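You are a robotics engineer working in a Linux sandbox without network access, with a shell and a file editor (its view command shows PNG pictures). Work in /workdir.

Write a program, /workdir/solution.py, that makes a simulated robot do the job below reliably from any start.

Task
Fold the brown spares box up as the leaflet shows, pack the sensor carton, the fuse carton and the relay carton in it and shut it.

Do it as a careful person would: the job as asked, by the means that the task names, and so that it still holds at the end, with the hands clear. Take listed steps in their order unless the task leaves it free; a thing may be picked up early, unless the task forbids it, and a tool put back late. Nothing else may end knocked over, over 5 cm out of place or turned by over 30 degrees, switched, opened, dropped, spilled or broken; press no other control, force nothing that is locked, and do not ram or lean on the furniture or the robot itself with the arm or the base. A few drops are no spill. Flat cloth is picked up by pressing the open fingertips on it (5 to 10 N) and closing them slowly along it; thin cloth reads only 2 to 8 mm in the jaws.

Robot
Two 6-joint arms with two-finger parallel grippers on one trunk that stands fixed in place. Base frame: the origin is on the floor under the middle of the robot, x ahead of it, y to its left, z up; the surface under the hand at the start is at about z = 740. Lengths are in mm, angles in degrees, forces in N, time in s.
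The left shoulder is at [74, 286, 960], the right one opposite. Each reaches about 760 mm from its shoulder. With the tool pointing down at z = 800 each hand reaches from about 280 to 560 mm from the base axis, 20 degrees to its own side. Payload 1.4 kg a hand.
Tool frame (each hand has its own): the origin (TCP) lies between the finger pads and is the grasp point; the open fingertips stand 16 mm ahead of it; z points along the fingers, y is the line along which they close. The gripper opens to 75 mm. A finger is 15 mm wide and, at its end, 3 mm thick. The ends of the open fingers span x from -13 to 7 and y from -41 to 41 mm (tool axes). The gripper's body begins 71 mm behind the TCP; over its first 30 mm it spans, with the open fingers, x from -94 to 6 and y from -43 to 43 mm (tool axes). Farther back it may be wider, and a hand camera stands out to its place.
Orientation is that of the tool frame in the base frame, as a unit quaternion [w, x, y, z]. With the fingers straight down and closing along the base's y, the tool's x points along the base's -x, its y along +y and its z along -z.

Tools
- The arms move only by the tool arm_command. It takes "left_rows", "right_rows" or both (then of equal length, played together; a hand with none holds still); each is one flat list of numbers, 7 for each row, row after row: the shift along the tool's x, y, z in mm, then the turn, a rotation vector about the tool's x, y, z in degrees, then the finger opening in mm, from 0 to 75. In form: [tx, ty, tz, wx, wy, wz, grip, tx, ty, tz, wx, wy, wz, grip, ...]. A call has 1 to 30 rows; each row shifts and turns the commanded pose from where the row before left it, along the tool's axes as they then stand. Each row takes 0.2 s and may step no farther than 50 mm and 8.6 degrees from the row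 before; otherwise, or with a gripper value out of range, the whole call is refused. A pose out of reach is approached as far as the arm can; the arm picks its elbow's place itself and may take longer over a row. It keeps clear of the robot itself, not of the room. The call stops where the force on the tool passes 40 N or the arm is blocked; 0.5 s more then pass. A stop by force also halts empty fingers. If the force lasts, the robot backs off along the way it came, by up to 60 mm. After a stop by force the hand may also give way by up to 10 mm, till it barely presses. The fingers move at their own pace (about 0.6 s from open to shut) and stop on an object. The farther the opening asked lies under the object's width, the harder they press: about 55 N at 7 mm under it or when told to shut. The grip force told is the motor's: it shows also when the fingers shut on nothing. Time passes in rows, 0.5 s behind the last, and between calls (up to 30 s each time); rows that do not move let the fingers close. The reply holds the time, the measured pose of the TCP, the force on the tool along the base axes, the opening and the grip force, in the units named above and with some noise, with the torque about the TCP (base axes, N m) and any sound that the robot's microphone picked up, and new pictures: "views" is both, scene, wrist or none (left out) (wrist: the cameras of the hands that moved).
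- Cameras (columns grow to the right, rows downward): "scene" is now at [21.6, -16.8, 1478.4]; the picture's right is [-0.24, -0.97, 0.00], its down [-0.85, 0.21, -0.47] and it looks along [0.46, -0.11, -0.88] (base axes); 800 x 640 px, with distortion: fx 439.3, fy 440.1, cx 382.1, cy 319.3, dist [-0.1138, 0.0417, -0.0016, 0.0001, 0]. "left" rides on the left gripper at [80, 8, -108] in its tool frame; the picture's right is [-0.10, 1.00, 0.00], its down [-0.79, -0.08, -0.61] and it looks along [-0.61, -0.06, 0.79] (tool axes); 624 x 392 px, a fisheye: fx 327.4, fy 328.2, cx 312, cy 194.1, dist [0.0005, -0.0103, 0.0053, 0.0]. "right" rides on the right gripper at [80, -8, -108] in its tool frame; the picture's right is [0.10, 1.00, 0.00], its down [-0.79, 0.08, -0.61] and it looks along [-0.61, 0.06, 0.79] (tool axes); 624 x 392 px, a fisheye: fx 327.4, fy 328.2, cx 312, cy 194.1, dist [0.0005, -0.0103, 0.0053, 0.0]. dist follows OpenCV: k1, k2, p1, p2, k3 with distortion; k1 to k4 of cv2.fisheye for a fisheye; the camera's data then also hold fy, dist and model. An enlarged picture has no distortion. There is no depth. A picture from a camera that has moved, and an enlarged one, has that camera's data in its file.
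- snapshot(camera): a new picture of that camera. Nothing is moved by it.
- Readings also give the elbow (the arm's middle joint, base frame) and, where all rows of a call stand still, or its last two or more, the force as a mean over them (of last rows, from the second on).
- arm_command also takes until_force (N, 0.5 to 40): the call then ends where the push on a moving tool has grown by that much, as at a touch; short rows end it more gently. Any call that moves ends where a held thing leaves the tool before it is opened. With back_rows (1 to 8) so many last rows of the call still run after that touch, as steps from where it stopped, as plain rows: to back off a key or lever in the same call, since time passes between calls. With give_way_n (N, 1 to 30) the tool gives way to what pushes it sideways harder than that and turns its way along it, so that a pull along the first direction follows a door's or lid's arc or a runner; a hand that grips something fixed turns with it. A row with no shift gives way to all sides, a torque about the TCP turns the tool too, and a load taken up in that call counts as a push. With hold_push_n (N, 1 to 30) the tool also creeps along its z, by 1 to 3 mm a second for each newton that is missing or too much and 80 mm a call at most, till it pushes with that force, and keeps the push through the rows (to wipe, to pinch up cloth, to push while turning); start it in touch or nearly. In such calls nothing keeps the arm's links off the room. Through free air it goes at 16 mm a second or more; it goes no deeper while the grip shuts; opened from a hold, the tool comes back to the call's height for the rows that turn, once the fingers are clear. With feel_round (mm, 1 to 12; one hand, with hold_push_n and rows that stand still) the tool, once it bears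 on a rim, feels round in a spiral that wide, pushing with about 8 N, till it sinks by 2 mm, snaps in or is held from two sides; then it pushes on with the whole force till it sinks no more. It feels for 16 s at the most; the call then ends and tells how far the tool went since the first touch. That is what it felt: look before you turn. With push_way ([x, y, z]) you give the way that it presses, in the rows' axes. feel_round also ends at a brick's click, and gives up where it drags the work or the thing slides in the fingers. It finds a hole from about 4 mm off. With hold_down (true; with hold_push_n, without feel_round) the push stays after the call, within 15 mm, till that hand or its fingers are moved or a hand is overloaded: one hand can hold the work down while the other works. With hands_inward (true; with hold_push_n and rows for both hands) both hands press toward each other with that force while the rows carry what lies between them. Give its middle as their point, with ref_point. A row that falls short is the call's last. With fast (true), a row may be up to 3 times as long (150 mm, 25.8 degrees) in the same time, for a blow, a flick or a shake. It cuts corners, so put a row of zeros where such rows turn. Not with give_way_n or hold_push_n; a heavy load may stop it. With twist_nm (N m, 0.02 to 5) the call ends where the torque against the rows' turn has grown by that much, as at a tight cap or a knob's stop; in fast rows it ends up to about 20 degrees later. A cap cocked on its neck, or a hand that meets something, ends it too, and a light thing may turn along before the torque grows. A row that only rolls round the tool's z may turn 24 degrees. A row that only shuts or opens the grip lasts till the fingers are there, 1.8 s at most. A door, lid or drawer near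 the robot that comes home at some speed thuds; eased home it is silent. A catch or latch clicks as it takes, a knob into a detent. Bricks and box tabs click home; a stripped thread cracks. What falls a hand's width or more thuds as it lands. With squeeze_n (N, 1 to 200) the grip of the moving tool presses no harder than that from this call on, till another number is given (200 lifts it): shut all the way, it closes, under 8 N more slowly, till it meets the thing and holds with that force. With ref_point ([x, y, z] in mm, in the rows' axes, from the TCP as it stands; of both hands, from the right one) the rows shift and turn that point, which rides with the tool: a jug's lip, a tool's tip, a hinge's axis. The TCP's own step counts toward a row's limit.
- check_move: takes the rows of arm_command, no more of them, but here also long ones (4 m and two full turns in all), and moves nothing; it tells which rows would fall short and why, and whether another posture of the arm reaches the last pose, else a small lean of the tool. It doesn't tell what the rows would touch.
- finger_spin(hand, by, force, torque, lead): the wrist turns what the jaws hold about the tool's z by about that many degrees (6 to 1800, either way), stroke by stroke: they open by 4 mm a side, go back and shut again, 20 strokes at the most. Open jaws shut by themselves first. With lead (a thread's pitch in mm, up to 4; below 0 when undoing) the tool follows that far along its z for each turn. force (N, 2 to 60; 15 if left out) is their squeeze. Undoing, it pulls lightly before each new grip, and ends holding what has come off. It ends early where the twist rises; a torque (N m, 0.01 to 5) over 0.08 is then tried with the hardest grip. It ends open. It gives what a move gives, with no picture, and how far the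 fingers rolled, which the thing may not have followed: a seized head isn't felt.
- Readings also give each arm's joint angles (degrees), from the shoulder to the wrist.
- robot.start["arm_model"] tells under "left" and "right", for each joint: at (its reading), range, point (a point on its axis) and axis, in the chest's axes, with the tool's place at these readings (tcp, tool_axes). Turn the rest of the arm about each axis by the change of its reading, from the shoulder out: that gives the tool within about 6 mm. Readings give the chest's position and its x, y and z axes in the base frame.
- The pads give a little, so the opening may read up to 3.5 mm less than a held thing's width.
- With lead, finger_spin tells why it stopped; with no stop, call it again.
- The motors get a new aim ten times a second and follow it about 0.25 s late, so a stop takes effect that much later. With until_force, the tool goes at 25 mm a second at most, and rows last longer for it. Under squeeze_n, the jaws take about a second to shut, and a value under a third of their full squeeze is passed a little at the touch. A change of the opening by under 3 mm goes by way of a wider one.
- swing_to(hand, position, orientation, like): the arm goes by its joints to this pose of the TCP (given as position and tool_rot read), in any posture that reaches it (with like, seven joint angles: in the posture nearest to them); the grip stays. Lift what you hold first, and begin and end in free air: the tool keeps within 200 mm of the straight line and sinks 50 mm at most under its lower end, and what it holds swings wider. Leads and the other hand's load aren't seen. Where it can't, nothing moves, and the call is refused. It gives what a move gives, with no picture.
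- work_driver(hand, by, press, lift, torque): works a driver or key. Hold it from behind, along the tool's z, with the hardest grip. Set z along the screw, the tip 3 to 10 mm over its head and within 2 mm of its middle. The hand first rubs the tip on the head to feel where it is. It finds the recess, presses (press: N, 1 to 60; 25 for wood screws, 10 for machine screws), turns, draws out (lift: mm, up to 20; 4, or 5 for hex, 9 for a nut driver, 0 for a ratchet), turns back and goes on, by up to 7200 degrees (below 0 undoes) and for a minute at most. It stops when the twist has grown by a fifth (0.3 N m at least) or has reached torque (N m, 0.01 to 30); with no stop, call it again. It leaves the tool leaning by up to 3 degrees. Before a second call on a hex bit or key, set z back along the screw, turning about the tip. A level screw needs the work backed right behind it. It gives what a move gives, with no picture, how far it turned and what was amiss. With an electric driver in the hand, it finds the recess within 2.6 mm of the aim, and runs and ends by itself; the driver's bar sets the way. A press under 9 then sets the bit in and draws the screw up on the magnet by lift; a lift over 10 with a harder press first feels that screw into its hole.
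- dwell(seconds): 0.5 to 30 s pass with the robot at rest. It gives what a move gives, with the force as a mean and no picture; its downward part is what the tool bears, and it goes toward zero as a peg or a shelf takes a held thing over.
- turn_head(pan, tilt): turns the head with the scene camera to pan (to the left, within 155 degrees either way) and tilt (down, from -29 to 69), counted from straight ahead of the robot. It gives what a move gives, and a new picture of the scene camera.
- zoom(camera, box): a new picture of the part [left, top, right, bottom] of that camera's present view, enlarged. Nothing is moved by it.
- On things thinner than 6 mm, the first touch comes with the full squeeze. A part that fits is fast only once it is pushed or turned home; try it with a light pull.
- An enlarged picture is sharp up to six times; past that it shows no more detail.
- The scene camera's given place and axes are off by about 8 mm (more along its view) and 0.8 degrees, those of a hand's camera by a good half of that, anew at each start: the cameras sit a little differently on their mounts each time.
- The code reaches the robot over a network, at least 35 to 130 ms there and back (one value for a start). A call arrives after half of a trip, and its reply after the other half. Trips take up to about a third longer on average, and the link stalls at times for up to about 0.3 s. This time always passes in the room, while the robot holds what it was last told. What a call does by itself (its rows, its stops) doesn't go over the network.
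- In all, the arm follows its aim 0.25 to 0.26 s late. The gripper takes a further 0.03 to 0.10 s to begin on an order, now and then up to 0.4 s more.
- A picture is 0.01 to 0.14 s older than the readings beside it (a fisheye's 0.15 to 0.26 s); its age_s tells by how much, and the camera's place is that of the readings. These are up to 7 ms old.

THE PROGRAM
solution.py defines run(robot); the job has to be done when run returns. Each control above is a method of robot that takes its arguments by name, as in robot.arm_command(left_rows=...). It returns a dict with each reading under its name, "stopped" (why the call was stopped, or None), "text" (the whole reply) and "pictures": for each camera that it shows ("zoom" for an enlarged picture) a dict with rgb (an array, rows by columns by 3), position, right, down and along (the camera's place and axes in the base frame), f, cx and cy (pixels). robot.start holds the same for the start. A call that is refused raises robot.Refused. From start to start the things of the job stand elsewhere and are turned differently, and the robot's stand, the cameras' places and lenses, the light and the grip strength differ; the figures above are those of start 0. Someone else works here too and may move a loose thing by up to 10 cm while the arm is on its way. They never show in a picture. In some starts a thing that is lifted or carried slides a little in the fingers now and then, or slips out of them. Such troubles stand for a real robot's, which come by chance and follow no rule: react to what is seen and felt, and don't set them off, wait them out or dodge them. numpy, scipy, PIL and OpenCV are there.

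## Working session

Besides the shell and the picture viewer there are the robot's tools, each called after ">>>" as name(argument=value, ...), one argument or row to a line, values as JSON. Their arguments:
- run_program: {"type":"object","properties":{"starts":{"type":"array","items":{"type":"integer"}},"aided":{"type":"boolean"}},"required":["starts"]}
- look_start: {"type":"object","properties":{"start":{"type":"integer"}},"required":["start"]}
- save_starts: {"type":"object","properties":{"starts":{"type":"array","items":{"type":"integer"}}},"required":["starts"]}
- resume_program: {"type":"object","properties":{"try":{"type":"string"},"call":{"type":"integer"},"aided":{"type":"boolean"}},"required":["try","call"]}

Start 0 reads:
t: 0.0
left_position: [271.0, 37.9, 953.1]
left_tool_rot: [0.007, 0.006, 1.0, -0.002]
left_force: [0.3, -0.1, -0.2]
left_torque: [-0.02, 0.01, -0.03]
left_grip_width: 75.0
left_gripper_force: 0.0
left_joint angles: [46.1, 20.3, 0.0, 86.5, 72.5, 90.4, 45.3]
left_elbow: [137.0, 220.0, 1208.0]
right_position: [325.9, -270.3, 1017.8]
right_tool_rot: [0.001, -0.003, 1.0, 0.005]
right_force: [0.5, -0.6, -0.2]
right_torque: [0.0, -0.02, -0.03]
right_grip_width: 75.0
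right_gripper_force: 0.2
right_joint angles: [5.2, 9.0, 0.0, 86.2, 84.7, 89.4, 4.9]
right_elbow: [120.9, -294.0, 1221.1]
chest position: [0.3, 0.1, 960.2]
chest axes: [[1.0, 0.0, 0.0], [0.0, 1.0, 0.0], [0.0, 0.0, 1.0]]
head pan, tilt: [-14.0, 61.7]
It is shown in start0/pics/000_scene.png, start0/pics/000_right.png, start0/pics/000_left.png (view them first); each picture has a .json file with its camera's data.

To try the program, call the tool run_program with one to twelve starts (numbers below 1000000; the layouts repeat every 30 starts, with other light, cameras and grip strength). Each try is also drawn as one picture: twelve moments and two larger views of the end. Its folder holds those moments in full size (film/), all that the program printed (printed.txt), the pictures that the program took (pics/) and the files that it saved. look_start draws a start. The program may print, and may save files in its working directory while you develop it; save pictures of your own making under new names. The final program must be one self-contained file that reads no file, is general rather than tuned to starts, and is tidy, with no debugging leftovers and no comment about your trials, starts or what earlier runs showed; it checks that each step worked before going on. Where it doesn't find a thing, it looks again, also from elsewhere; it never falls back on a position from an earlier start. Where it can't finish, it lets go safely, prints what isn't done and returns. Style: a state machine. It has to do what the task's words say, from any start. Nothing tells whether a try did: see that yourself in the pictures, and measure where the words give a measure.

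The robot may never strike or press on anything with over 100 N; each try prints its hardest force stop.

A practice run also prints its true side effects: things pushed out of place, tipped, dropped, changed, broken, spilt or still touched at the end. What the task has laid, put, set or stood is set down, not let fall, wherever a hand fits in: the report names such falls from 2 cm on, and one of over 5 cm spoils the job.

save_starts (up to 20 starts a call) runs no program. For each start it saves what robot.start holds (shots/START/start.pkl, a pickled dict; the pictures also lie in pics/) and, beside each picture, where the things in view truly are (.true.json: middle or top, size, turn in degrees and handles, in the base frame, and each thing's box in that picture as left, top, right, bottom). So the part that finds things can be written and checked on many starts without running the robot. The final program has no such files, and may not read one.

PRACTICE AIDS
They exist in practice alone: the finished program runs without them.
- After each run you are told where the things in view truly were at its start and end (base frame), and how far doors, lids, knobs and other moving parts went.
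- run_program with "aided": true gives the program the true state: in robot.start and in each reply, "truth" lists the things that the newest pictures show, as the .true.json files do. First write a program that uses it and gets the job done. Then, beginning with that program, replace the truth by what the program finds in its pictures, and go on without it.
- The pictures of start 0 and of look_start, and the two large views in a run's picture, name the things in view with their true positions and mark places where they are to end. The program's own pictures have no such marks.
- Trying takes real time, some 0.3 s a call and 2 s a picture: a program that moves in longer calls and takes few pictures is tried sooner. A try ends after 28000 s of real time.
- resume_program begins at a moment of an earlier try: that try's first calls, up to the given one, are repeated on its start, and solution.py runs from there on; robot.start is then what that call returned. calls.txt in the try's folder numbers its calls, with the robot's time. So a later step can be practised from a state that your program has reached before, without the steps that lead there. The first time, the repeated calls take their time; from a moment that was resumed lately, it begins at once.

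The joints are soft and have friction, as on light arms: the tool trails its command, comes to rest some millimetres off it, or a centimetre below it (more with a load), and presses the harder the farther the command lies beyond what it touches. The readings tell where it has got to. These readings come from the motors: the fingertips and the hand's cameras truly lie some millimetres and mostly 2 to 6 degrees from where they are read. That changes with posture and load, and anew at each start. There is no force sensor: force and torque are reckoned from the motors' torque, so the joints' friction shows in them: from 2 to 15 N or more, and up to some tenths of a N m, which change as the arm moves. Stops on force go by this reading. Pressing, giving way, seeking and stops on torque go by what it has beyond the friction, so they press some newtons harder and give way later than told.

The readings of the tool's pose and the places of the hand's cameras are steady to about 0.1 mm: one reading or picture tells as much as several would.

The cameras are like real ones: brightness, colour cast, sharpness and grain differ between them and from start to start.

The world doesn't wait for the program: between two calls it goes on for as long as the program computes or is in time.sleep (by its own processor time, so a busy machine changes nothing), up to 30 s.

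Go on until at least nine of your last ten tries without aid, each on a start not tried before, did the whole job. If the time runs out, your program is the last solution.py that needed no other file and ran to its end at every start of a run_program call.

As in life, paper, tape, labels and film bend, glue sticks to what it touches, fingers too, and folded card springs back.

```bash
cd /workdir; ls -laR . | head -50; cat start0/pics/*.json; nproc; free -g
```

```text
.:
total 16
drwxr-xr-x  4 agent agent 4096 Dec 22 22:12 .
drwxr-xr-x 22 root  root  4096 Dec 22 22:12 ..
drwxr-xr-x  2 agent agent 4096 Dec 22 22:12 pics
drwxr-xr-x  3 agent agent 4096 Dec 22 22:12 start0

./pics:
total 8
drwxr-xr-x 2 agent agent 4096 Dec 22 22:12 .
drwxr-xr-x 4 agent agent 4096 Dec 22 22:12 ..

./start0:
total 12
drwxr-xr-x 3 agent agent 4096 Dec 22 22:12 .
drwxr-xr-x 4 agent agent 4096 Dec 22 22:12 ..
drwxr-xr-x 2 agent agent 4096 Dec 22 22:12 pics

./start0/pics:
total 1536
drwxr-xr-x 2 agent agent   4096 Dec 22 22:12 .
drwxr-xr-x 3 agent agent   4096 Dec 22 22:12 ..
-rw-r--r-- 1 agent agent    268 Jan  1  1970 000_left.json
-rw-r--r-- 1 agent agent 363756 Jan  1  1970 000_left.png
-rw-r--r-- 1 agent agent    269 Jan  1  1970 000_right.json
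-rw-r--r-- 1 agent agent 390361 Jan  1  1970 000_right.png
-rw-r--r-- 1 agent agent    275 Jan  1  1970 000_scene.json
-rw-r--r-- 1 agent agent 793981 Jan  1  1970 000_scene.png
{"position": [189.5, 47.0, 1060.0], "right": [0.1099, 0.994, -0.0013], "down": [0.7774, -0.0852, 0.6232], "along": [0.6193, -0.0695, -0.782], "f": 327.4, "cx": 312.0, "cy": 194.1, "fy": 328.2, "dist": [0.0005, -0.0103, 0.0053, 0.0], "model": "fisheye", "age_s": 0.216}{"position": [245.6, -279.5, 1125.6], "right": [-0.103, 0.9946, 0.0099], "down": [0.7848, 0.0751, 0.6152], "along": [0.6113, 0.0712, -0.7882], "f": 327.4, "cx": 312.0, "cy": 194.1, "fy": 328.2, "dist": [0.0005, -0.0103, 0.0053, 0.0], "model": "fisheye", "age_s": 0.237}{"position": [21.6, -16.8, 1478.4], "right": [-0.2418, -0.9703, 0.0], "down": [-0.8543, 0.2128, -0.4743], "along": [0.4602, -0.1147, -0.8804], "f": 439.3, "cx": 382.1, "cy": 319.3, "fy": 440.1, "dist": [-0.1138, 0.0417, -0.0016, 0.0001, 0], "model": "radial", "age_s": 0.048}2
               total        used        free      shared  buff/cache   available
Mem:               3           0           3           0           0           3
Swap:              0           0           0
```

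View /workdir/start0/pics/000_scene.png

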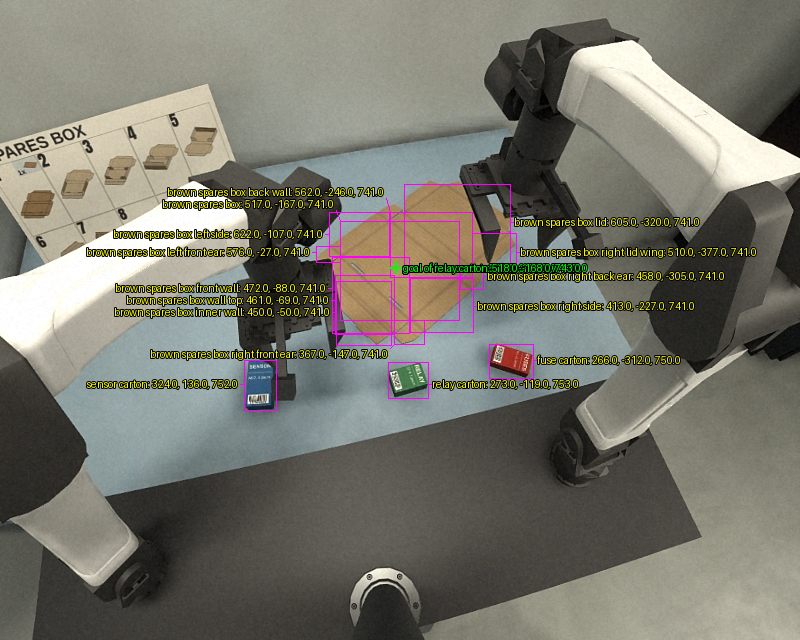

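View /workdir/start0/pics/000_right.png

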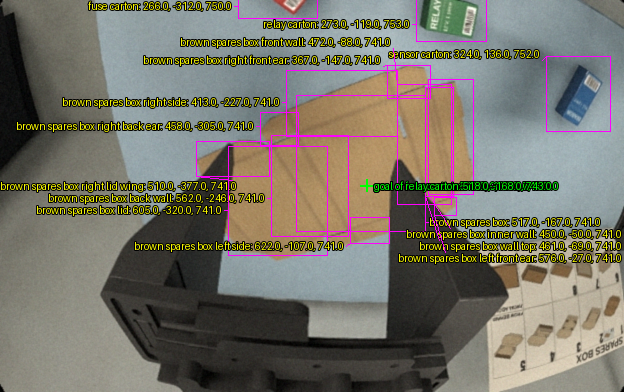

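View /workdir/start0/pics/000_left.png

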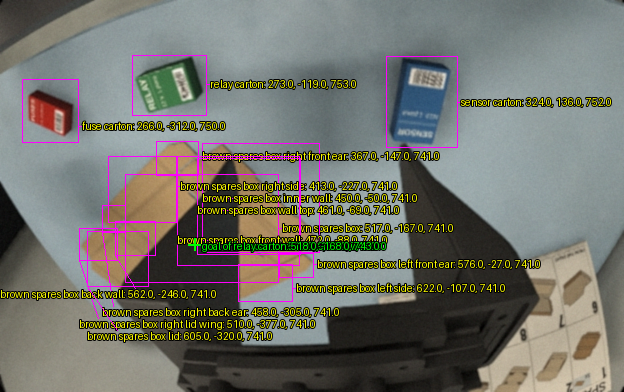

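>>> save_starts(
  starts=[0,1,2,3,4,5,6,7,8,9,10,11,12,13,14,15,16,17,18,19],
)

```text
shots/0: start.pkl, pics/000_scene.true.json, pics/000_right.true.json, pics/000_left.true.json
shots/1: start.pkl, pics/000_scene.true.json, pics/000_right.true.json, pics/000_left.true.json
shots/2: start.pkl, pics/000_scene.true.json, pics/000_right.true.json, pics/000_left.true.json
shots/3: start.pkl, pics/000_scene.true.json, pics/000_right.true.json, pics/000_left.true.json
shots/4: start.pkl, pics/000_scene.true.json, pics/000_right.true.json, pics/000_left.true.json
shots/5: start.pkl, pics/000_scene.true.json, pics/000_right.true.json, pics/000_left.true.json
shots/6: start.pkl, pics/000_scene.true.json, pics/000_right.true.json, pics/000_left.true.json
shots/7: start.pkl, pics/000_scene.true.json, pics/000_right.true.json, pics/000_left.true.json
shots/8: start.pkl, pics/000_scene.true.json, pics/000_right.true.json, pics/000_left.true.json
shots/9: start.pkl, pics/000_scene.true.json, pics/000_right.true.json, pics/000_left.true.json
shots/10: start.pkl, pics/000_scene.true.json, pics/000_right.true.json, pics/000_left.true.json
shots/11: start.pkl, pics/000_scene.true.json, pics/000_right.true.json, pics/000_left.true.json
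shots/12: start.pkl, pics/000_scene.true.json, pics/000_right.true.json, pics/000_left.true.json
shots/13: start.pkl, pics/000_scene.true.json, pics/000_right.true.json, pics/000_left.true.json
shots/14: start.pkl, pics/000_scene.true.json, pics/000_right.true.json, pics/000_left.true.json
shots/15: start.pkl, pics/000_scene.true.json, pics/000_right.true.json, pics/000_left.true.json
shots/16: start.pkl, pics/000_scene.true.json, pics/000_right.true.json, pics/000_left.true.json
shots/17: start.pkl, pics/000_scene.true.json, pics/000_right.true.json, pics/000_left.true.json
shots/18: start.pkl, pics/000_scene.true.json, pics/000_right.true.json, pics/000_left.true.json
shots/19: start.pkl, pics/000_scene.true.json, pics/000_right.true.json, pics/000_left.true.json
```

>>> save_starts(
  starts=[20,21,22,23,24,25,26,27,28,29],
)

```text
shots/20: start.pkl, pics/000_scene.true.json, pics/000_right.true.json, pics/000_left.true.json
shots/21: start.pkl, pics/000_scene.true.json, pics/000_right.true.json, pics/000_left.true.json
shots/22: start.pkl, pics/000_scene.true.json, pics/000_right.true.json, pics/000_left.true.json
shots/23: start.pkl, pics/000_scene.true.json, pics/000_right.true.json, pics/000_left.true.json
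shots/24: start.pkl, pics/000_scene.true.json, pics/000_right.true.json, pics/000_left.true.json
shots/25: start.pkl, pics/000_scene.true.json, pics/000_right.true.json, pics/000_left.true.json
shots/26: start.pkl, pics/000_scene.true.json, pics/000_right.true.json, pics/000_left.true.json
shots/27: start.pkl, pics/000_scene.true.json, pics/000_right.true.json, pics/000_left.true.json
shots/28: start.pkl, pics/000_scene.true.json, pics/000_right.true.json, pics/000_left.true.json
shots/29: start.pkl, pics/000_scene.true.json, pics/000_right.true.json, pics/000_left.true.json
```

```bash
cd /workdir; ls shots/0 shots/0/pics; cat shots/0/pics/000_scene.true.json; python3 -c "
import pickle
d=pickle.load(open('shots/0/start.pkl','rb'))
for k,v in d.items():
    if k=='pictures':
        for c,p in v.items(): print(c,{a:(b.shape if a=='rgb' else b) for a,b in p.items()})
    else: print(k,v)
"; python3 -c "import cv2,scipy,numpy,sys;print(cv2.__version__,scipy.__version__,numpy.__version__,sys.version)"; pip list 2>/dev/null
```

```text
shots/0:
pics
start.pkl

shots/0/pics:
000_left.json
000_left.png
000_left.true.json
000_right.json
000_right.png
000_right.true.json
000_scene.json
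000_scene.png
000_scene.true.json
{"time_s": 0.0, "things": [{"name": "brown spares box", "centre": [517.0, -167.0, 741.0], "size": [203.0, 143.0, 3.0], "yaw": -150.0, "tilt": 0, "foot_top_z": [740.0, 743.0], "box": [340, 221, 459, 320]}, {"name": "sensor carton", "centre": [324.0, 136.0, 752.0], "size": [45.0, 85.0, 24.0], "yaw": -100.0, "tilt": 0, "foot_top_z": [740.0, 764.0], "box": [244, 360, 276, 410]}, {"name": "brown spares box inside", "top": [518.0, -168.0, 743.0], "size": [176.0, 106.0], "yaw": -150.0}, {"name": "fuse carton", "centre": [266.0, -312.0, 750.0], "size": [40.0, 70.0, 20.0], "yaw": 147.0, "tilt": 0, "foot_top_z": [740.0, 760.0], "box": [489, 344, 533, 378]}, {"name": "relay carton", "centre": [273.0, -119.0, 753.0], "size": [42.0, 60.0, 26.0], "yaw": -177.0, "tilt": 0, "foot_top_z": [740.0, 766.0], "box": [388, 362, 428, 398]}, {"name": "brown spares box inner wall", "centre": [450.0, -50.0, 741.0], "handles": [[445.0, -40.0, 741.0]], "moves": "turns", "axis": [0.87, 0.5, 0.0], "pivot": [459.0, -66.0, 741.0], "now": 0.0, "shut_open": [90.0, 0.0], "box": [336, 281, 391, 345]}, {"name": "brown spares box right side", "centre": [413.0, -227.0, 741.0], "moves": "turns", "axis": [-0.5, 0.87, 0.0], "pivot": [429.0, -217.0, 741.0], "now": 0.0, "shut_open": [90.0, 0.0], "box": [410, 278, 473, 332]}, {"name": "brown spares box right front ear", "centre": [367.0, -147.0, 741.0], "handles": [[362.0, -130.0, 741.0]], "moves": "turns", "axis": [0.87, 0.5, 0.0], "pivot": [378.0, -168.0, 741.0], "now": 0.0, "shut_open": [90.0, 0.0], "box": [394, 320, 424, 344]}, {"name": "brown spares box wall top", "centre": [461.0, -69.0, 741.0], "moves": "turns", "axis": [0.87, 0.5, 0.0], "pivot": [463.0, -72.0, 741.0], "now": -0.0, "shut_open": [90.0, 0.0], "box": [335, 275,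 394, 334]}, {"name": "brown spares box right back ear", "centre": [458.0, -305.0, 741.0], "handles": [[469.0, -316.0, 741.0]], "moves": "turns", "axis": [-0.87, -0.5, 0.0], "pivot": [446.0, -286.0, 741.0], "now": 0.0, "shut_open": [90.0, 0.0], "box": [460, 267, 483, 289]}, {"name": "brown spares box front wall", "centre": [472.0, -88.0, 741.0], "moves": "turns", "axis": [0.87, 0.5, 0.0], "pivot": [482.0, -105.0, 741.0], "now": -0.0, "shut_open": [90.0, 0.0], "box": [332, 257, 409, 333]}, {"name": "brown spares box right lid wing", "centre": [510.0, -377.0, 741.0], "handles": [[507.0, -388.0, 741.0]], "moves": "turns", "axis": [-0.5, 0.87, 0.0], "pivot": [521.0, -368.0, 741.0], "now": 0.0, "shut_open": [90.0, 0.0], "box": [472, 233, 516, 267]}, {"name": "brown spares box back wall", "centre": [562.0, -246.0, 741.0], "moves": "turns", "axis": [-0.87, -0.5, 0.0], "pivot": [553.0, -229.0, 741.0], "now": -0.0, "shut_open": [90.0, 0.0], "box": [390, 212, 472, 277]}, {"name": "brown spares box left front ear", "centre": [576.0, -27.0, 741.0], "handles": [[560.0, -16.0, 741.0]], "moves": "turns", "axis": [0.87, 0.5, 0.0], "pivot": [588.0, -47.0, 741.0], "now": 0.0, "shut_open": [90.0, 0.0], "box": [316, 246, 340, 262]}, {"name": "brown spares box lid", "centre": [605.0, -320.0, 741.0], "moves": "turns", "axis": [-0.87, -0.5, 0.0], "pivot": [572.0, -262.0, 741.0], "now": 0.0, "shut_open": [90.0, 0.0], "box": [404, 184, 510, 266]}, {"name": "brown spares box left side", "centre": [622.0, -107.0, 741.0], "moves": "turns", "axis": [0.5, -0.87, 0.0], "pivot": [605.0, -116.0, 741.0], "now": 0.0, "shut_open": [90.0, 0.0], "box": [329, 212, 389, 256]}]}stopped None
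text t: 0.0
left_position: [271.0, 37.9, 953.1]
left_tool_rot: [0.007, 0.006, 1.0, -0.002]
left_force: [0.3, -0.1, -0.2]
left_torque: [-0.02, 0.01, -0.03]
left_grip_width: 75.0
left_gripper_force: 0.0
left_joint angles: [46.1, 20.3, 0.0, 86.5, 72.5, 90.4, 45.3]
left_elbow: [137.0, 220.0, 1208.0]
right_position: [325.9, -270.3, 1017.8]
right_tool_rot: [0.001, -0.003, 1.0, 0.005]
right_force: [0.5, -0.6, -0.2]
right_torque: [0.0, -0.02, -0.03]
right_grip_width: 75.0
right_gripper_force: 0.2
right_joint angles: [5.2, 9.0, 0.0, 86.2, 84.7, 89.4, 4.9]
right_elbow: [120.9, -294.0, 1221.1]
chest position: [0.3, 0.1, 960.2]
chest axes: [[1.0, 0.0, 0.0], [0.0, 1.0, 0.0], [0.0, 0.0, 1.0]]
head pan, tilt: [-14.0, 61.7]
t 0.0
left_position [271.0, 37.9, 953.1]
left_tool_rot [0.007, 0.006, 1.0, -0.002]
left_force [0.3, -0.1, -0.2]
left_torque [-0.02, 0.01, -0.03]
left_grip_width 75.0
left_gripper_force 0.0
left_joint angles [46.1, 20.3, 0.0, 86.5, 72.5, 90.4, 45.3]
left_elbow [137.0, 220.0, 1208.0]
right_position [325.9, -270.3, 1017.8]
right_tool_rot [0.001, -0.003, 1.0, 0.005]
right_force [0.5, -0.6, -0.2]
right_torque [0.0, -0.02, -0.03]
right_grip_width 75.0
right_gripper_force 0.2
right_joint angles [5.2, 9.0, 0.0, 86.2, 84.7, 89.4, 4.9]
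right_elbow [120.9, -294.0, 1221.1]
chest position [0.3, 0.1, 960.2]
chest axes [[1.0, 0.0, 0.0], [0.0, 1.0, 0.0], [0.0, 0.0, 1.0]]
head pan, tilt [-14.0, 61.7]
scene {'position': array([  21.6,  -16.8, 1478.4]), 'right': array([-0.2418, -0.9703,  0.    ]), 'down': array([-0.8543,  0.2128, -0.4743]), 'along': array([ 0.4602, -0.1147, -0.8804]), 'f': 439.3, 'cx': 382.1, 'cy': 319.3, 'fy': 440.1, 'dist': array([-1.138e-01,  4.170e-02, -1.600e-03,  1.000e-04,  0.000e+00]), 'model': 'radial', 'age_s': 0.048, 'rgb': (640, 800, 3)}
right {'position': array([ 245.6, -279.5, 1125.6]), 'right': array([-0.103 ,  0.9946,  0.0099]), 'down': array([0.7848, 0.0751, 0.6152]), 'along': array([ 0.6113,  0.0712, -0.7882]), 'f': 327.4, 'cx': 312.0, 'cy': 194.1, 'fy': 328.2, 'dist': array([ 0.0005, -0.0103,  0.0053,  0.    ]), 'model': 'fisheye', 'age_s': 0.237, 'rgb': (392, 624, 3)}
left {'position': array([ 189.5,   47. , 1060. ]), 'right': array([ 0.1099,  0.994 , -0.0013]), 'down': array([ 0.7774, -0.0852,  0.6232]), 'along': array([ 0.6193, -0.0695, -0.782 ]), 'f': 327.4, 'cx': 312.0, 'cy': 194.1, 'fy': 328.2, 'dist': array([ 0.0005, -0.0103,  0.0053,  0.    ]), 'model': 'fisheye', 'age_s': 0.216, 'rgb': (392, 624, 3)}
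arm_model {'left': {'at': [46.06, 20.31, 0.0, 86.55, 72.49, 90.44, 45.31], 'range': [[-148.0, 173.0], [-88.0, 118.0], [0.0, 0.0], [2.0, 175.0], [-88.0, 88.0], [2.0, 178.0], [-118.0, 118.0]], 'point': [[60.0, 300.0, -40.9], [73.9, 285.6, 0.0], [73.9, 285.6, 0.0], [137.4, 219.6, 247.6], [312.2, 38.3, 234.0], [340.2, 9.2, 160.4], [313.3, 37.6, 124.7]], 'axis': [[0.0, 0.0, -1.0], [0.72, 0.6939, 0.0], [0.0, 0.0, 0.0], [0.72, 0.6939, 0.0], [0.72, 0.6939, 0.0], [0.6939, -0.72, 0.0114], [-0.0134, 0.0029, 0.9999]], 'slides': [False, False, False, False, False, False, False], 'tcp': [271.1, 37.8, -6.9], 'tool_axes': [[-0.9998, 0.013, -0.0135], [0.013, 0.9999, -0.0027], [0.0134, -0.0029, -0.9999]]}, 'right': {'at': [5.22, 9.0, 0.0, 86.16, 84.66, 89.43, 4.94], 'range': [[-148.0, 173.0], [-88.0, 118.0], [0.0, 0.0], [2.0, 175.0], [-88.0, 88.0], [2.0, 178.0], [-118.0, 118.0]], 'point': [[60.0, -300.0, -40.9], [79.9, -298.2, 0.0], [79.9, -298.2, 0.0], [121.1, -294.4, 260.7], [369.4, -271.7, 298.5], [409.0, -268.1, 224.6], [369.7, -271.4, 189.2]], 'axis': [[0.0, 0.0, 1.0], [-0.0909, 0.9959, 0.0], [0.0, 0.0, 0.0], [-0.0909, 0.9959, 0.0], [-0.0909, 0.9959, 0.0], [-0.9959, -0.0909, -0.0031], [0.0022, 0.0101, -0.9999]], 'slides': [False, False, False, False, False, False, False], 'tcp': [326.0, -270.3, 58.1], 'tool_axes': [[-1.0, -0.0048, -0.0023], [-0.0048, 0.9999, 0.0101], [0.0022, 0.0101, -0.9999]]}}
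4.12.0 1.16.1 2.3.5 3.13.15 (main, Aug  5 2026, 12:25:43) [GCC 15.3.0]
```

```bash
cd /workdir; cat > summ.py <<'E'
import json,pickle,numpy as np
for s in range(30):
    th={}
    for c in ['scene','left','right']:
        for t in json.load(open(f'shots/{s}/pics/000_{c}.true.json'))['things']: th[t['name']]=t
    d=pickle.load(open(f'shots/{s}/start.pkl','rb'))
    b=th['brown spares box']
    print(s,'box',b['centre'],b['size'],b['yaw'],th.get('brown spares box inside',{}).get('size'),'|',*[(n[:4],th[n]['centre'][:2],th[n]['size'],th[n]['yaw']) for n in th if 'brown' not in n])
    print('    ',d['left_position'],d['right_position'],d['head pan, tilt'],d['chest position'])
names=set()
for s in range(30):
    for c in ['scene','left','right']:
        for t in json.load(open(f'shots/{s}/pics/000_{c}.true.json'))['things']: names.add(t['name'])
print(names)
E
python3 summ.py
python3 -c "
from PIL import Image
for k in range(0,30,6):
    im=Image.new('RGB',(800*3,640*2))
    for i in range(6):
        im.paste(Image.open(f'shots/{k+i}/pics/000_scene.png'),(800*(i%3),640*(i//3)))
    im.resize((1800,960)).save(f'pics/m{k}.png')
"
```

```text
0 box [517.0, -167.0, 741.0] [203.0, 143.0, 3.0] -150.0 [176.0, 106.0] | ('sens', [324.0, 136.0], [45.0, 85.0, 24.0], -100.0) ('fuse', [266.0, -312.0], [40.0, 70.0, 20.0], 147.0) ('rela', [273.0, -119.0], [42.0, 60.0, 26.0], -177.0)
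     [271.0, 37.9, 953.1] [325.9, -270.3, 1017.8] [-14.0, 61.7] [0.3, 0.1, 960.2]
1 box [480.0, 37.0, 741.0] [203.0, 143.0, 3.0] -160.0 [176.0, 106.0] | ('sens', [236.0, 205.0], [45.0, 85.0, 24.0], 82.0) ('fuse', [241.0, -112.0], [40.0, 70.0, 20.0], -40.0) ('rela', [406.0, -276.0], [42.0, 60.0, 26.0], 171.0)
     [309.7, 130.4, 951.4] [300.3, -143.2, 999.5] [5.7, 63.2] [-0.1, -0.3, 960.0]
2 box [403.0, -2.0, 741.0] [203.0, 143.0, 3.0] 2.0 [176.0, 106.0] | ('sens', [341.0, 378.0], [45.0, 85.0, 24.0], -14.0) ('fuse', [317.0, -222.0], [40.0, 70.0, 20.0], 34.0) ('rela', [570.0, -187.0], [42.0, 60.0, 26.0], -65.0)
     [348.6, 183.9, 952.0] [309.9, -116.7, 952.3] [9.2, 62.0] [0.0, -0.0, 960.1]
3 box [367.0, 5.0, 741.0] [203.0, 143.0, 3.0] -126.0 [176.0, 106.0] | ('sens', [398.0, 265.0], [45.0, 85.0, 24.0], -33.0) ('fuse', [215.0, -248.0], [40.0, 70.0, 20.0], 79.0) ('rela', [275.0, -179.0], [42.0, 60.0, 26.0], 83.0)
     [254.2, 100.8, 1016.3] [296.9, -152.4, 999.4] [-6.1, 61.3] [0.2, 0.2, 960.3]
4 box [411.0, -106.0, 741.0] [203.0, 143.0, 3.0] -68.0 [176.0, 106.0] | ('sens', [547.0, 278.0], [45.0, 85.0, 24.0], -57.0) ('fuse', [379.0, -341.0], [40.0, 70.0, 20.0], 105.0) ('rela', [487.0, -400.0], [42.0, 60.0, 26.0], 125.0)
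     [269.9, 42.1, 953.1] [294.7, -261.7, 950.7] [-5.6, 61.5] [-0.0, -0.1, 959.8]
5 box [416.0, -90.0, 741.0] [203.0, 143.0, 3.0] -98.0 [176.0, 106.0] | ('sens', [332.0, 180.0], [45.0, 85.0, 24.0], -178.0) ('fuse', [456.0, -465.0], [40.0, 70.0, 20.0], -34.0) ('rela', [484.0, -305.0], [42.0, 60.0, 26.0], 138.0)
     [273.0, 9.2, 953.8] [283.5, -318.9, 950.4] [-9.6, 61.6] [-0.0, 0.3, 960.0]
6 box [388.0, 169.0, 741.0] [203.0, 143.0, 3.0] -123.0 [176.0, 106.0] | ('sens', [499.0, 467.0], [45.0, 85.0, 24.0], -175.0) ('fuse', [275.0, -61.0], [40.0, 70.0, 20.0], 16.0) ('rela', [418.0, -193.0], [42.0, 60.0, 26.0], 19.0)
     [327.1, 268.4, 1022.7] [268.9, -28.5, 980.5] [17.5, 62.6] [-0.1, 0.2, 960.1]
7 box [454.0, -24.0, 741.0] [203.0, 143.0, 3.0] -105.0 [176.0, 106.0] | ('sens', [556.0, 353.0], [45.0, 85.0, 24.0], 93.0) ('fuse', [316.0, -247.0], [40.0, 70.0, 20.0], -93.0) ('rela', [499.0, -289.0], [42.0, 60.0, 26.0], -19.0)
     [323.2, 91.2, 952.1] [352.9, -235.4, 952.0] [1.0, 61.4] [-0.0, -0.0, 959.8]
8 box [470.0, -125.0, 741.0] [203.0, 143.0, 3.0] -124.0 [176.0, 106.0] | ('sens', [250.0, 122.0], [45.0, 85.0, 24.0], -170.0) ('fuse', [269.0, -208.0], [40.0, 70.0, 20.0], 63.0) ('rela', [415.0, -357.0], [42.0, 60.0, 26.0], 130.0)
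     [269.3, 46.7, 976.7] [279.7, -278.6, 1019.7] [-6.7, 61.3] [-0.1, -0.2, 960.1]
9 box [382.0, -9.0, 741.0] [203.0, 143.0, 3.0] -100.0 [176.0, 106.0] | ('sens', [440.0, 360.0], [45.0, 85.0, 24.0], -113.0) ('fuse', [457.0, -315.0], [40.0, 70.0, 20.0], -175.0) ('rela', [311.0, -227.0], [42.0, 60.0, 26.0], 16.0)
     [323.3, 75.9, 951.7] [284.2, -174.0, 1021.3] [4.4, 63.7] [-0.1, 0.1, 960.0]
10 box [468.0, -1.0, 741.0] [203.0, 143.0, 3.0] 99.0 [176.0, 106.0] | ('sens', [363.0, 292.0], [45.0, 85.0, 24.0], -50.0) ('fuse', [691.0, -123.0], [40.0, 70.0, 20.0], 164.0) ('rela', [591.0, -241.0], [42.0, 60.0, 26.0], 159.0)
     [311.9, 123.1, 990.7] [307.2, -130.2, 952.2] [2.1, 57.0] [0.1, 0.2, 960.0]
11 box [390.0, 86.0, 741.0] [203.0, 143.0, 3.0] -112.0 [176.0, 106.0] | ('sens', [274.0, 386.0], [45.0, 85.0, 24.0], 165.0) ('fuse', [317.0, -132.0], [40.0, 70.0, 20.0], -161.0) ('rela', [444.0, -100.0], [42.0, 60.0, 26.0], -93.0)
     [320.8, 233.3, 998.2] [259.2, -77.3, 1013.2] [17.7, 64.3] [0.1, 0.0, 960.0]
12 box [470.0, 123.0, 741.0] [203.0, 143.0, 3.0] -108.0 [176.0, 106.0] | ('sens', [376.0, 368.0], [45.0, 85.0, 24.0], -40.0) ('fuse', [466.0, -108.0], [40.0, 70.0, 20.0], 29.0) ('rela', [610.0, -134.0], [42.0, 60.0, 26.0], -172.0)
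     [350.7, 182.6, 951.8] [287.0, -425.7, 950.1] [22.2, 68.2] [-0.0, 0.1, 960.2]
13 box [342.0, 37.0, 741.0] [203.0, 143.0, 3.0] -112.0 [176.0, 106.0] | ('sens', [415.0, 300.0], [45.0, 85.0, 24.0], -85.0) ('fuse', [324.0, -243.0], [40.0, 70.0, 20.0], 96.0) ('rela', [446.0, -262.0], [42.0, 60.0, 26.0], -41.0)
     [300.5, 148.6, 1000.0] [286.6, -169.0, 1000.7] [-2.3, 64.7] [-0.1, -0.2, 959.8]
14 box [446.0, -124.0, 741.0] [203.0, 143.0, 3.0] -121.0 [176.0, 106.0] | ('sens', [210.0, 111.0], [45.0, 85.0, 24.0], 157.0) ('fuse', [212.0, -181.0], [40.0, 70.0, 20.0], -153.0) ('rela', [322.0, -339.0], [42.0, 60.0, 26.0], -50.0)
     [272.1, 29.9, 953.1] [260.0, -295.9, 1014.0] [-18.8, 62.9] [0.1, 0.0, 960.0]
15 box [402.0, -108.0, 741.0] [203.0, 143.0, 3.0] -97.0 [176.0, 106.0] | ('sens', [477.0, 306.0], [45.0, 85.0, 24.0], 137.0) ('fuse', [332.0, -350.0], [40.0, 70.0, 20.0], 82.0) ('rela', [401.0, -439.0], [42.0, 60.0, 26.0], 15.0)
     [270.7, 37.7, 999.3] [298.7, -257.1, 1025.9] [-5.2, 61.7] [-0.2, 0.0, 960.1]
16 box [475.0, 15.0, 741.0] [203.0, 143.0, 3.0] -121.0 [176.0, 106.0] | ('sens', [606.0, 254.0], [45.0, 85.0, 24.0], 37.0) ('fuse', [461.0, -290.0], [40.0, 70.0, 20.0], 14.0) ('rela', [567.0, -298.0], [42.0, 60.0, 26.0], -83.0)
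     [316.5, 108.7, 952.2] [303.5, -548.0, 953.4] [1.1, 58.9] [-0.1, 0.1, 959.9]
17 box [494.0, 83.0, 741.0] [203.0, 143.0, 3.0] -149.0 [176.0, 106.0] | ('sens', [460.0, 322.0], [45.0, 85.0, 24.0], -95.0) ('fuse', [363.0, -401.0], [40.0, 70.0, 20.0], 89.0) ('rela', [370.0, -315.0], [42.0, 60.0, 26.0], -111.0)
     [318.3, 107.8, 952.1] [353.0, -172.9, 952.0] [-2.0, 59.1] [-0.0, 0.1, 960.1]
18 box [342.0, 58.0, 741.0] [203.0, 143.0, 3.0] -103.0 [176.0, 106.0] | ('sens', [393.0, 324.0], [45.0, 85.0, 24.0], -164.0) ('fuse', [347.0, -202.0], [40.0, 70.0, 20.0], 0.0) ('rela', [465.0, -166.0], [42.0, 60.0, 26.0], -155.0)
     [307.0, 126.3, 977.6] [264.9, -71.7, 979.0] [2.3, 64.4] [-0.1, 0.0, 960.0]
19 box [454.0, 45.0, 741.0] [203.0, 143.0, 3.0] -31.0 [176.0, 106.0] | ('sens', [431.0, 356.0], [45.0, 85.0, 24.0], 45.0) ('fuse', [653.0, -144.0], [40.0, 70.0, 20.0], -12.0) ('rela', [626.0, -285.0], [42.0, 60.0, 26.0], 134.0)
     [313.8, 113.4, 987.8] [329.6, -517.0, 953.1] [2.7, 59.1] [-0.1, -0.1, 959.9]
20 box [345.0, -8.0, 741.0] [203.0, 143.0, 3.0] -107.0 [176.0, 106.0] | ('sens', [334.0, 229.0], [45.0, 85.0, 24.0], 56.0) ('fuse', [482.0, -248.0], [40.0, 70.0, 20.0], 1.0) ('rela', [254.0, -273.0], [42.0, 60.0, 26.0], -5.0)
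     [264.5, 61.3, 1000.2] [351.1, -177.3, 951.4] [-11.2, 64.2] [0.1, -0.0, 960.1]
21 box [500.0, -33.0, 741.0] [203.0, 143.0, 3.0] 94.0 [176.0, 106.0] | ('sens', [404.0, 172.0], [45.0, 85.0, 24.0], -83.0) ('fuse', [357.0, -262.0], [40.0, 70.0, 20.0], 71.0) ('rela', [618.0, -259.0], [42.0, 60.0, 26.0], 4.0)
     [258.4, 86.5, 996.5] [313.2, -238.3, 951.4] [-8.9, 57.6] [0.2, -0.1, 959.8]
22 box [422.0, 72.0, 741.0] [203.0, 143.0, 3.0] -108.0 [176.0, 106.0] | ('sens', [483.0, 393.0], [45.0, 85.0, 24.0], 16.0) ('fuse', [307.0, -204.0], [40.0, 70.0, 20.0], -4.0) ('rela', [405.0, -175.0], [42.0, 60.0, 26.0], 81.0)
     [338.0, 205.8, 951.8] [308.7, -123.1, 952.0] [11.7, 62.4] [0.2, -0.1, 960.1]
23 box [462.0, -41.0, 741.0] [203.0, 143.0, 3.0] -90.0 [176.0, 106.0] | ('sens', [438.0, 192.0], [45.0, 85.0, 24.0], -120.0) ('fuse', [521.0, -279.0], [40.0, 70.0, 20.0], 178.0) ('rela', [432.0, -390.0], [42.0, 60.0, 26.0], 48.0)
     [269.3, 48.5, 951.2] [221.0, -508.3, 972.9] [3.5, 68.0] [-0.0, 0.0, 960.0]
24 box [450.0, 46.0, 741.0] [203.0, 143.0, 3.0] -85.0 [176.0, 106.0] | ('sens', [472.0, 306.0], [45.0, 85.0, 24.0], -164.0) ('fuse', [414.0, -258.0], [40.0, 70.0, 20.0], -25.0) ('rela', [582.0, -165.0], [42.0, 60.0, 26.0], -21.0)
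     [313.2, 111.6, 952.8] [298.5, -145.0, 1007.3] [6.7, 59.9] [-0.1, -0.3, 960.1]
25 box [368.0, 140.0, 741.0] [203.0, 143.0, 3.0] -128.0 [176.0, 106.0] | ('sens', [451.0, 339.0], [45.0, 85.0, 24.0], -100.0) ('fuse', [378.0, -231.0], [40.0, 70.0, 20.0], 107.0) ('rela', [494.0, -189.0], [42.0, 60.0, 26.0], 19.0)
     [342.4, 194.5, 951.4] [282.7, -433.6, 971.8] [-5.1, 65.4] [-0.0, -0.0, 960.1]
26 box [447.0, 65.0, 741.0] [203.0, 143.0, 3.0] -90.0 [176.0, 106.0] | ('sens', [587.0, 365.0], [45.0, 85.0, 24.0], -167.0) ('fuse', [517.0, -192.0], [40.0, 70.0, 20.0], 70.0) ('rela', [412.0, -191.0], [42.0, 60.0, 26.0], -111.0)
     [344.5, 194.7, 973.8] [272.6, -449.1, 1006.3] [17.8, 65.0] [-0.0, 0.1, 960.0]
27 box [336.0, 51.0, 741.0] [203.0, 143.0, 3.0] -76.0 [176.0, 106.0] | ('sens', [435.0, 256.0], [45.0, 85.0, 24.0], -15.0) ('fuse', [317.0, -216.0], [40.0, 70.0, 20.0], 12.0) ('rela', [465.0, -239.0], [42.0, 60.0, 26.0], -84.0)
     [382.2, 198.0, 952.5] [302.8, -136.4, 1013.8] [8.0, 60.0] [-0.1, 0.1, 960.1]
28 box [374.0, 166.0, 741.0] [203.0, 143.0, 3.0] -99.0 [176.0, 106.0] | ('sens', [493.0, 371.0], [45.0, 85.0, 24.0], 65.0) ('fuse', [532.0, -59.0], [40.0, 70.0, 20.0], -78.0) ('rela', [409.0, -263.0], [42.0, 60.0, 26.0], -54.0)
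     [336.2, 259.8, 1009.9] [266.2, -56.6, 1005.2] [8.2, 60.8] [0.0, 0.1, 960.0]
29 box [464.0, -144.0, 741.0] [203.0, 143.0, 3.0] 94.0 [176.0, 106.0] | ('sens', [406.0, 298.0], [45.0, 85.0, 24.0], -38.0) ('fuse', [568.0, -375.0], [40.0, 70.0, 20.0], -152.0) ('rela', [366.0, -336.0], [42.0, 60.0, 26.0], -66.0)
     [271.4, 34.6, 981.5] [313.0, -239.0, 951.5] [-0.9, 61.3] [0.0, 0.2, 960.0]
{'fuse carton', 'sensor carton', 'brown spares box', 'brown spares box inside', 'brown spares box left back ear', 'relay carton', 'brown spares box left lid wing', 'brown spares box right back ear', 'brown spares box left side', 'brown spares box right front ear', 'brown spares box left front ear', 'brown spares box right lid wing', 'brown spares box front wall', 'brown spares box lid', 'brown spares box inner wall', 'brown spares box lid flap', 'brown spares box right side', 'brown spares box back wall', 'brown spares box wall top'}
```

View /workdir/pics/m0.png

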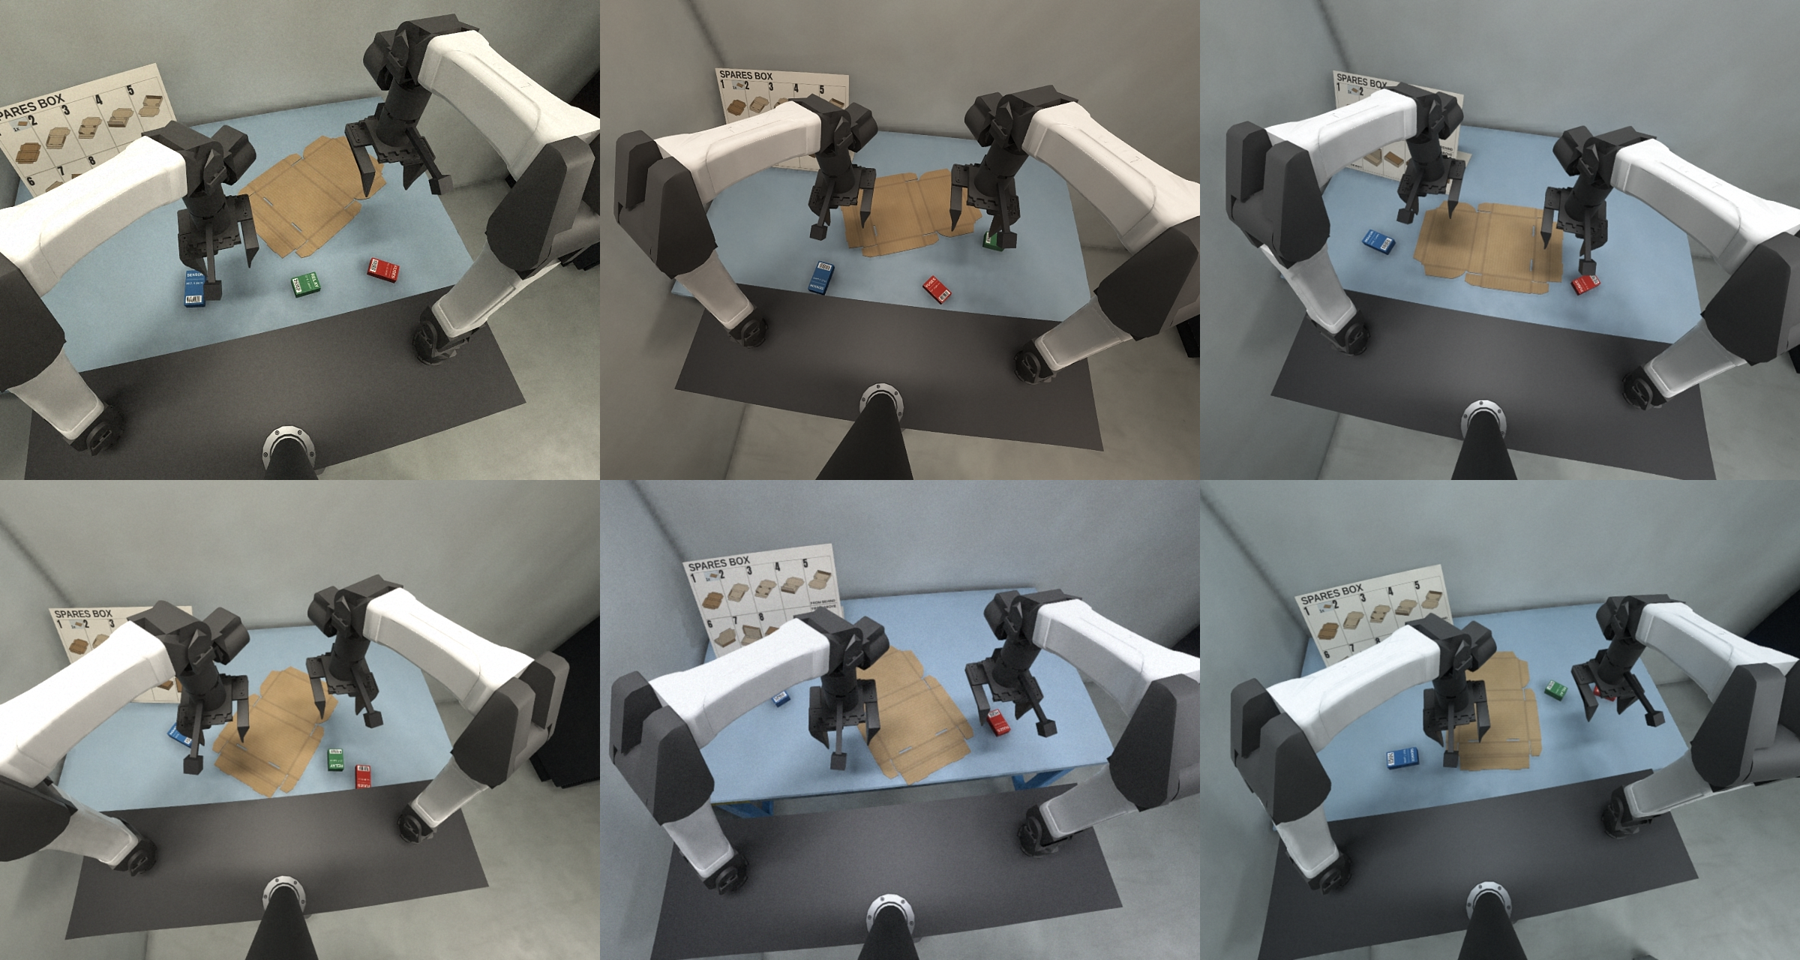

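View /workdir/pics/m6.png

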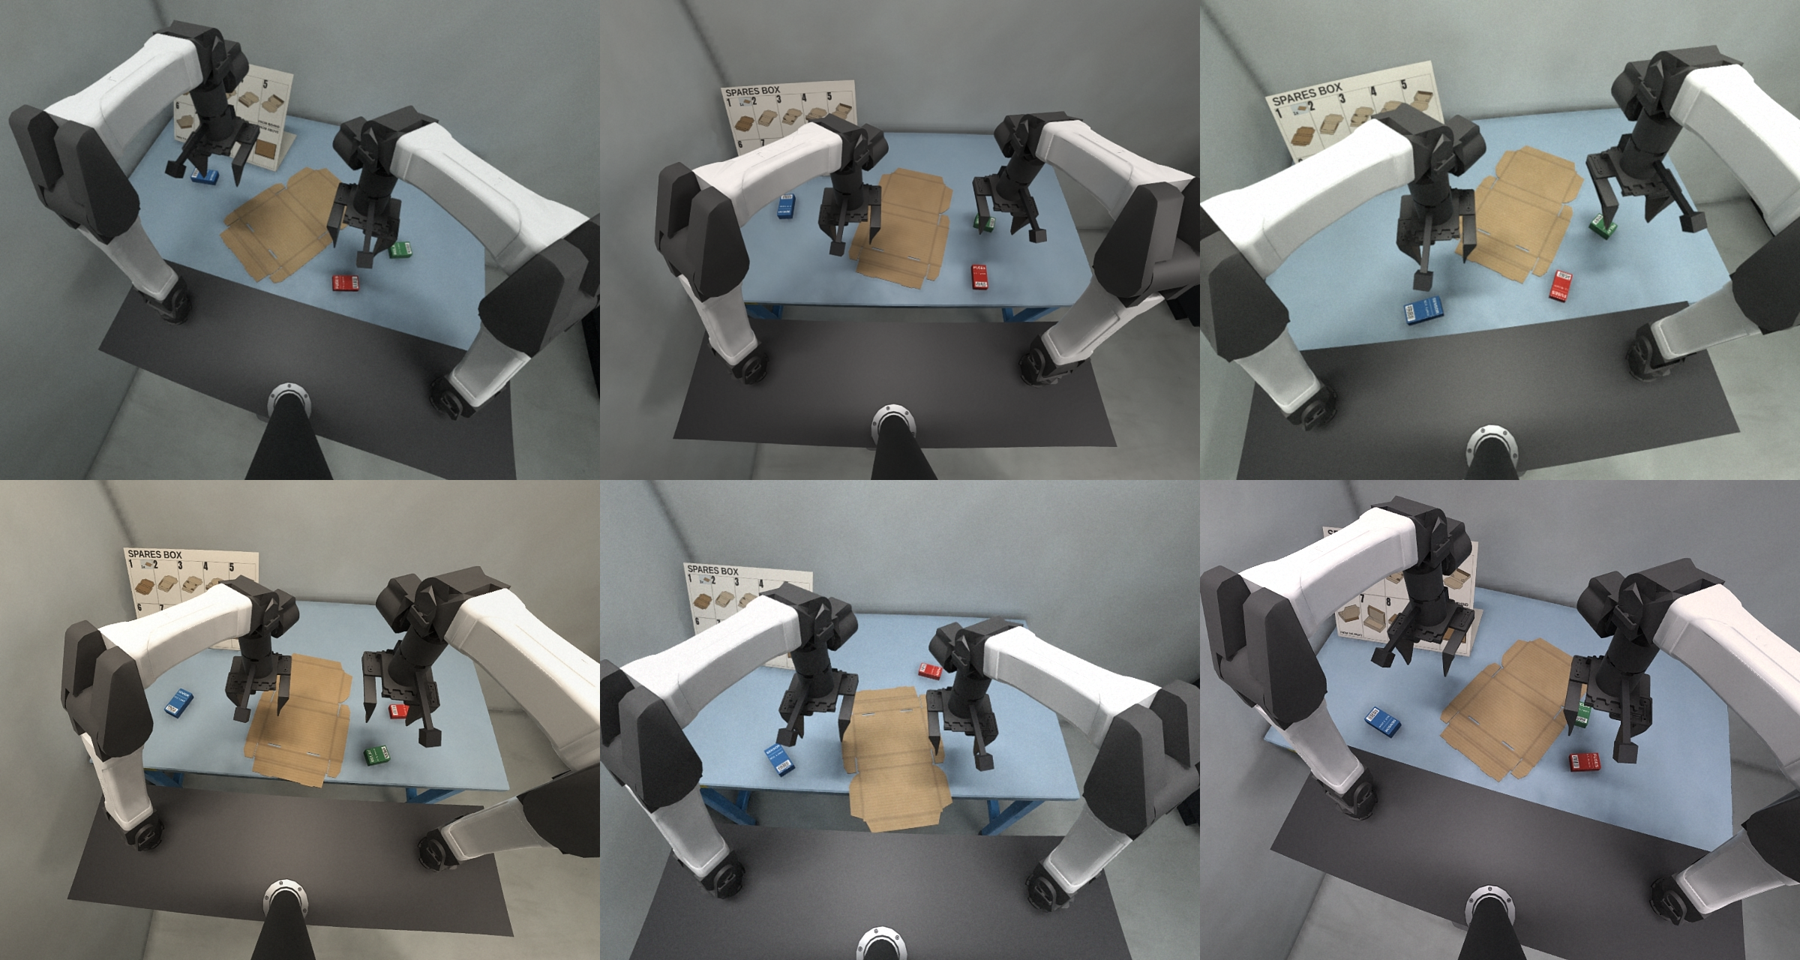

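```bash
cd /workdir; cat > solution.py <<'E'
import numpy as np, json
from PIL import Image
from scipy.spatial.transform import Rotation as Rot
def q(R):
    x,y,z,w=Rot.from_matrix(R).as_quat(); return [w,x,y,z]
def down(yaw):
    return Rot.from_euler('z',yaw,degrees=True).as_matrix()@np.diag([-1.,1,-1])
def run(robot):
    r=robot.swing_to(hand='left',position=[130,560,1000],orientation=q(down(75)))
    print(r['text'])
    r=robot.swing_to(hand='right',position=[130,-560,1000],orientation=q(down(-75)))
    print(r['text'])
    r=robot.turn_head(pan=10,tilt=50)
    print(r['text'])
    Image.fromarray(r['pictures']['scene']['rgb']).save('a_scene.png')
    print(json.dumps(r.get('truth')))
    for i,b in enumerate([[180,100,420,290],[330,230,630,470]]):
        r=robot.zoom(camera='scene',box=b)
        print(r['text'],{k:v for k,v in r['pictures']['zoom'].items() if k!='rgb'},r['pictures']['zoom']['rgb'].shape)
E
```

```text
(no output)
```

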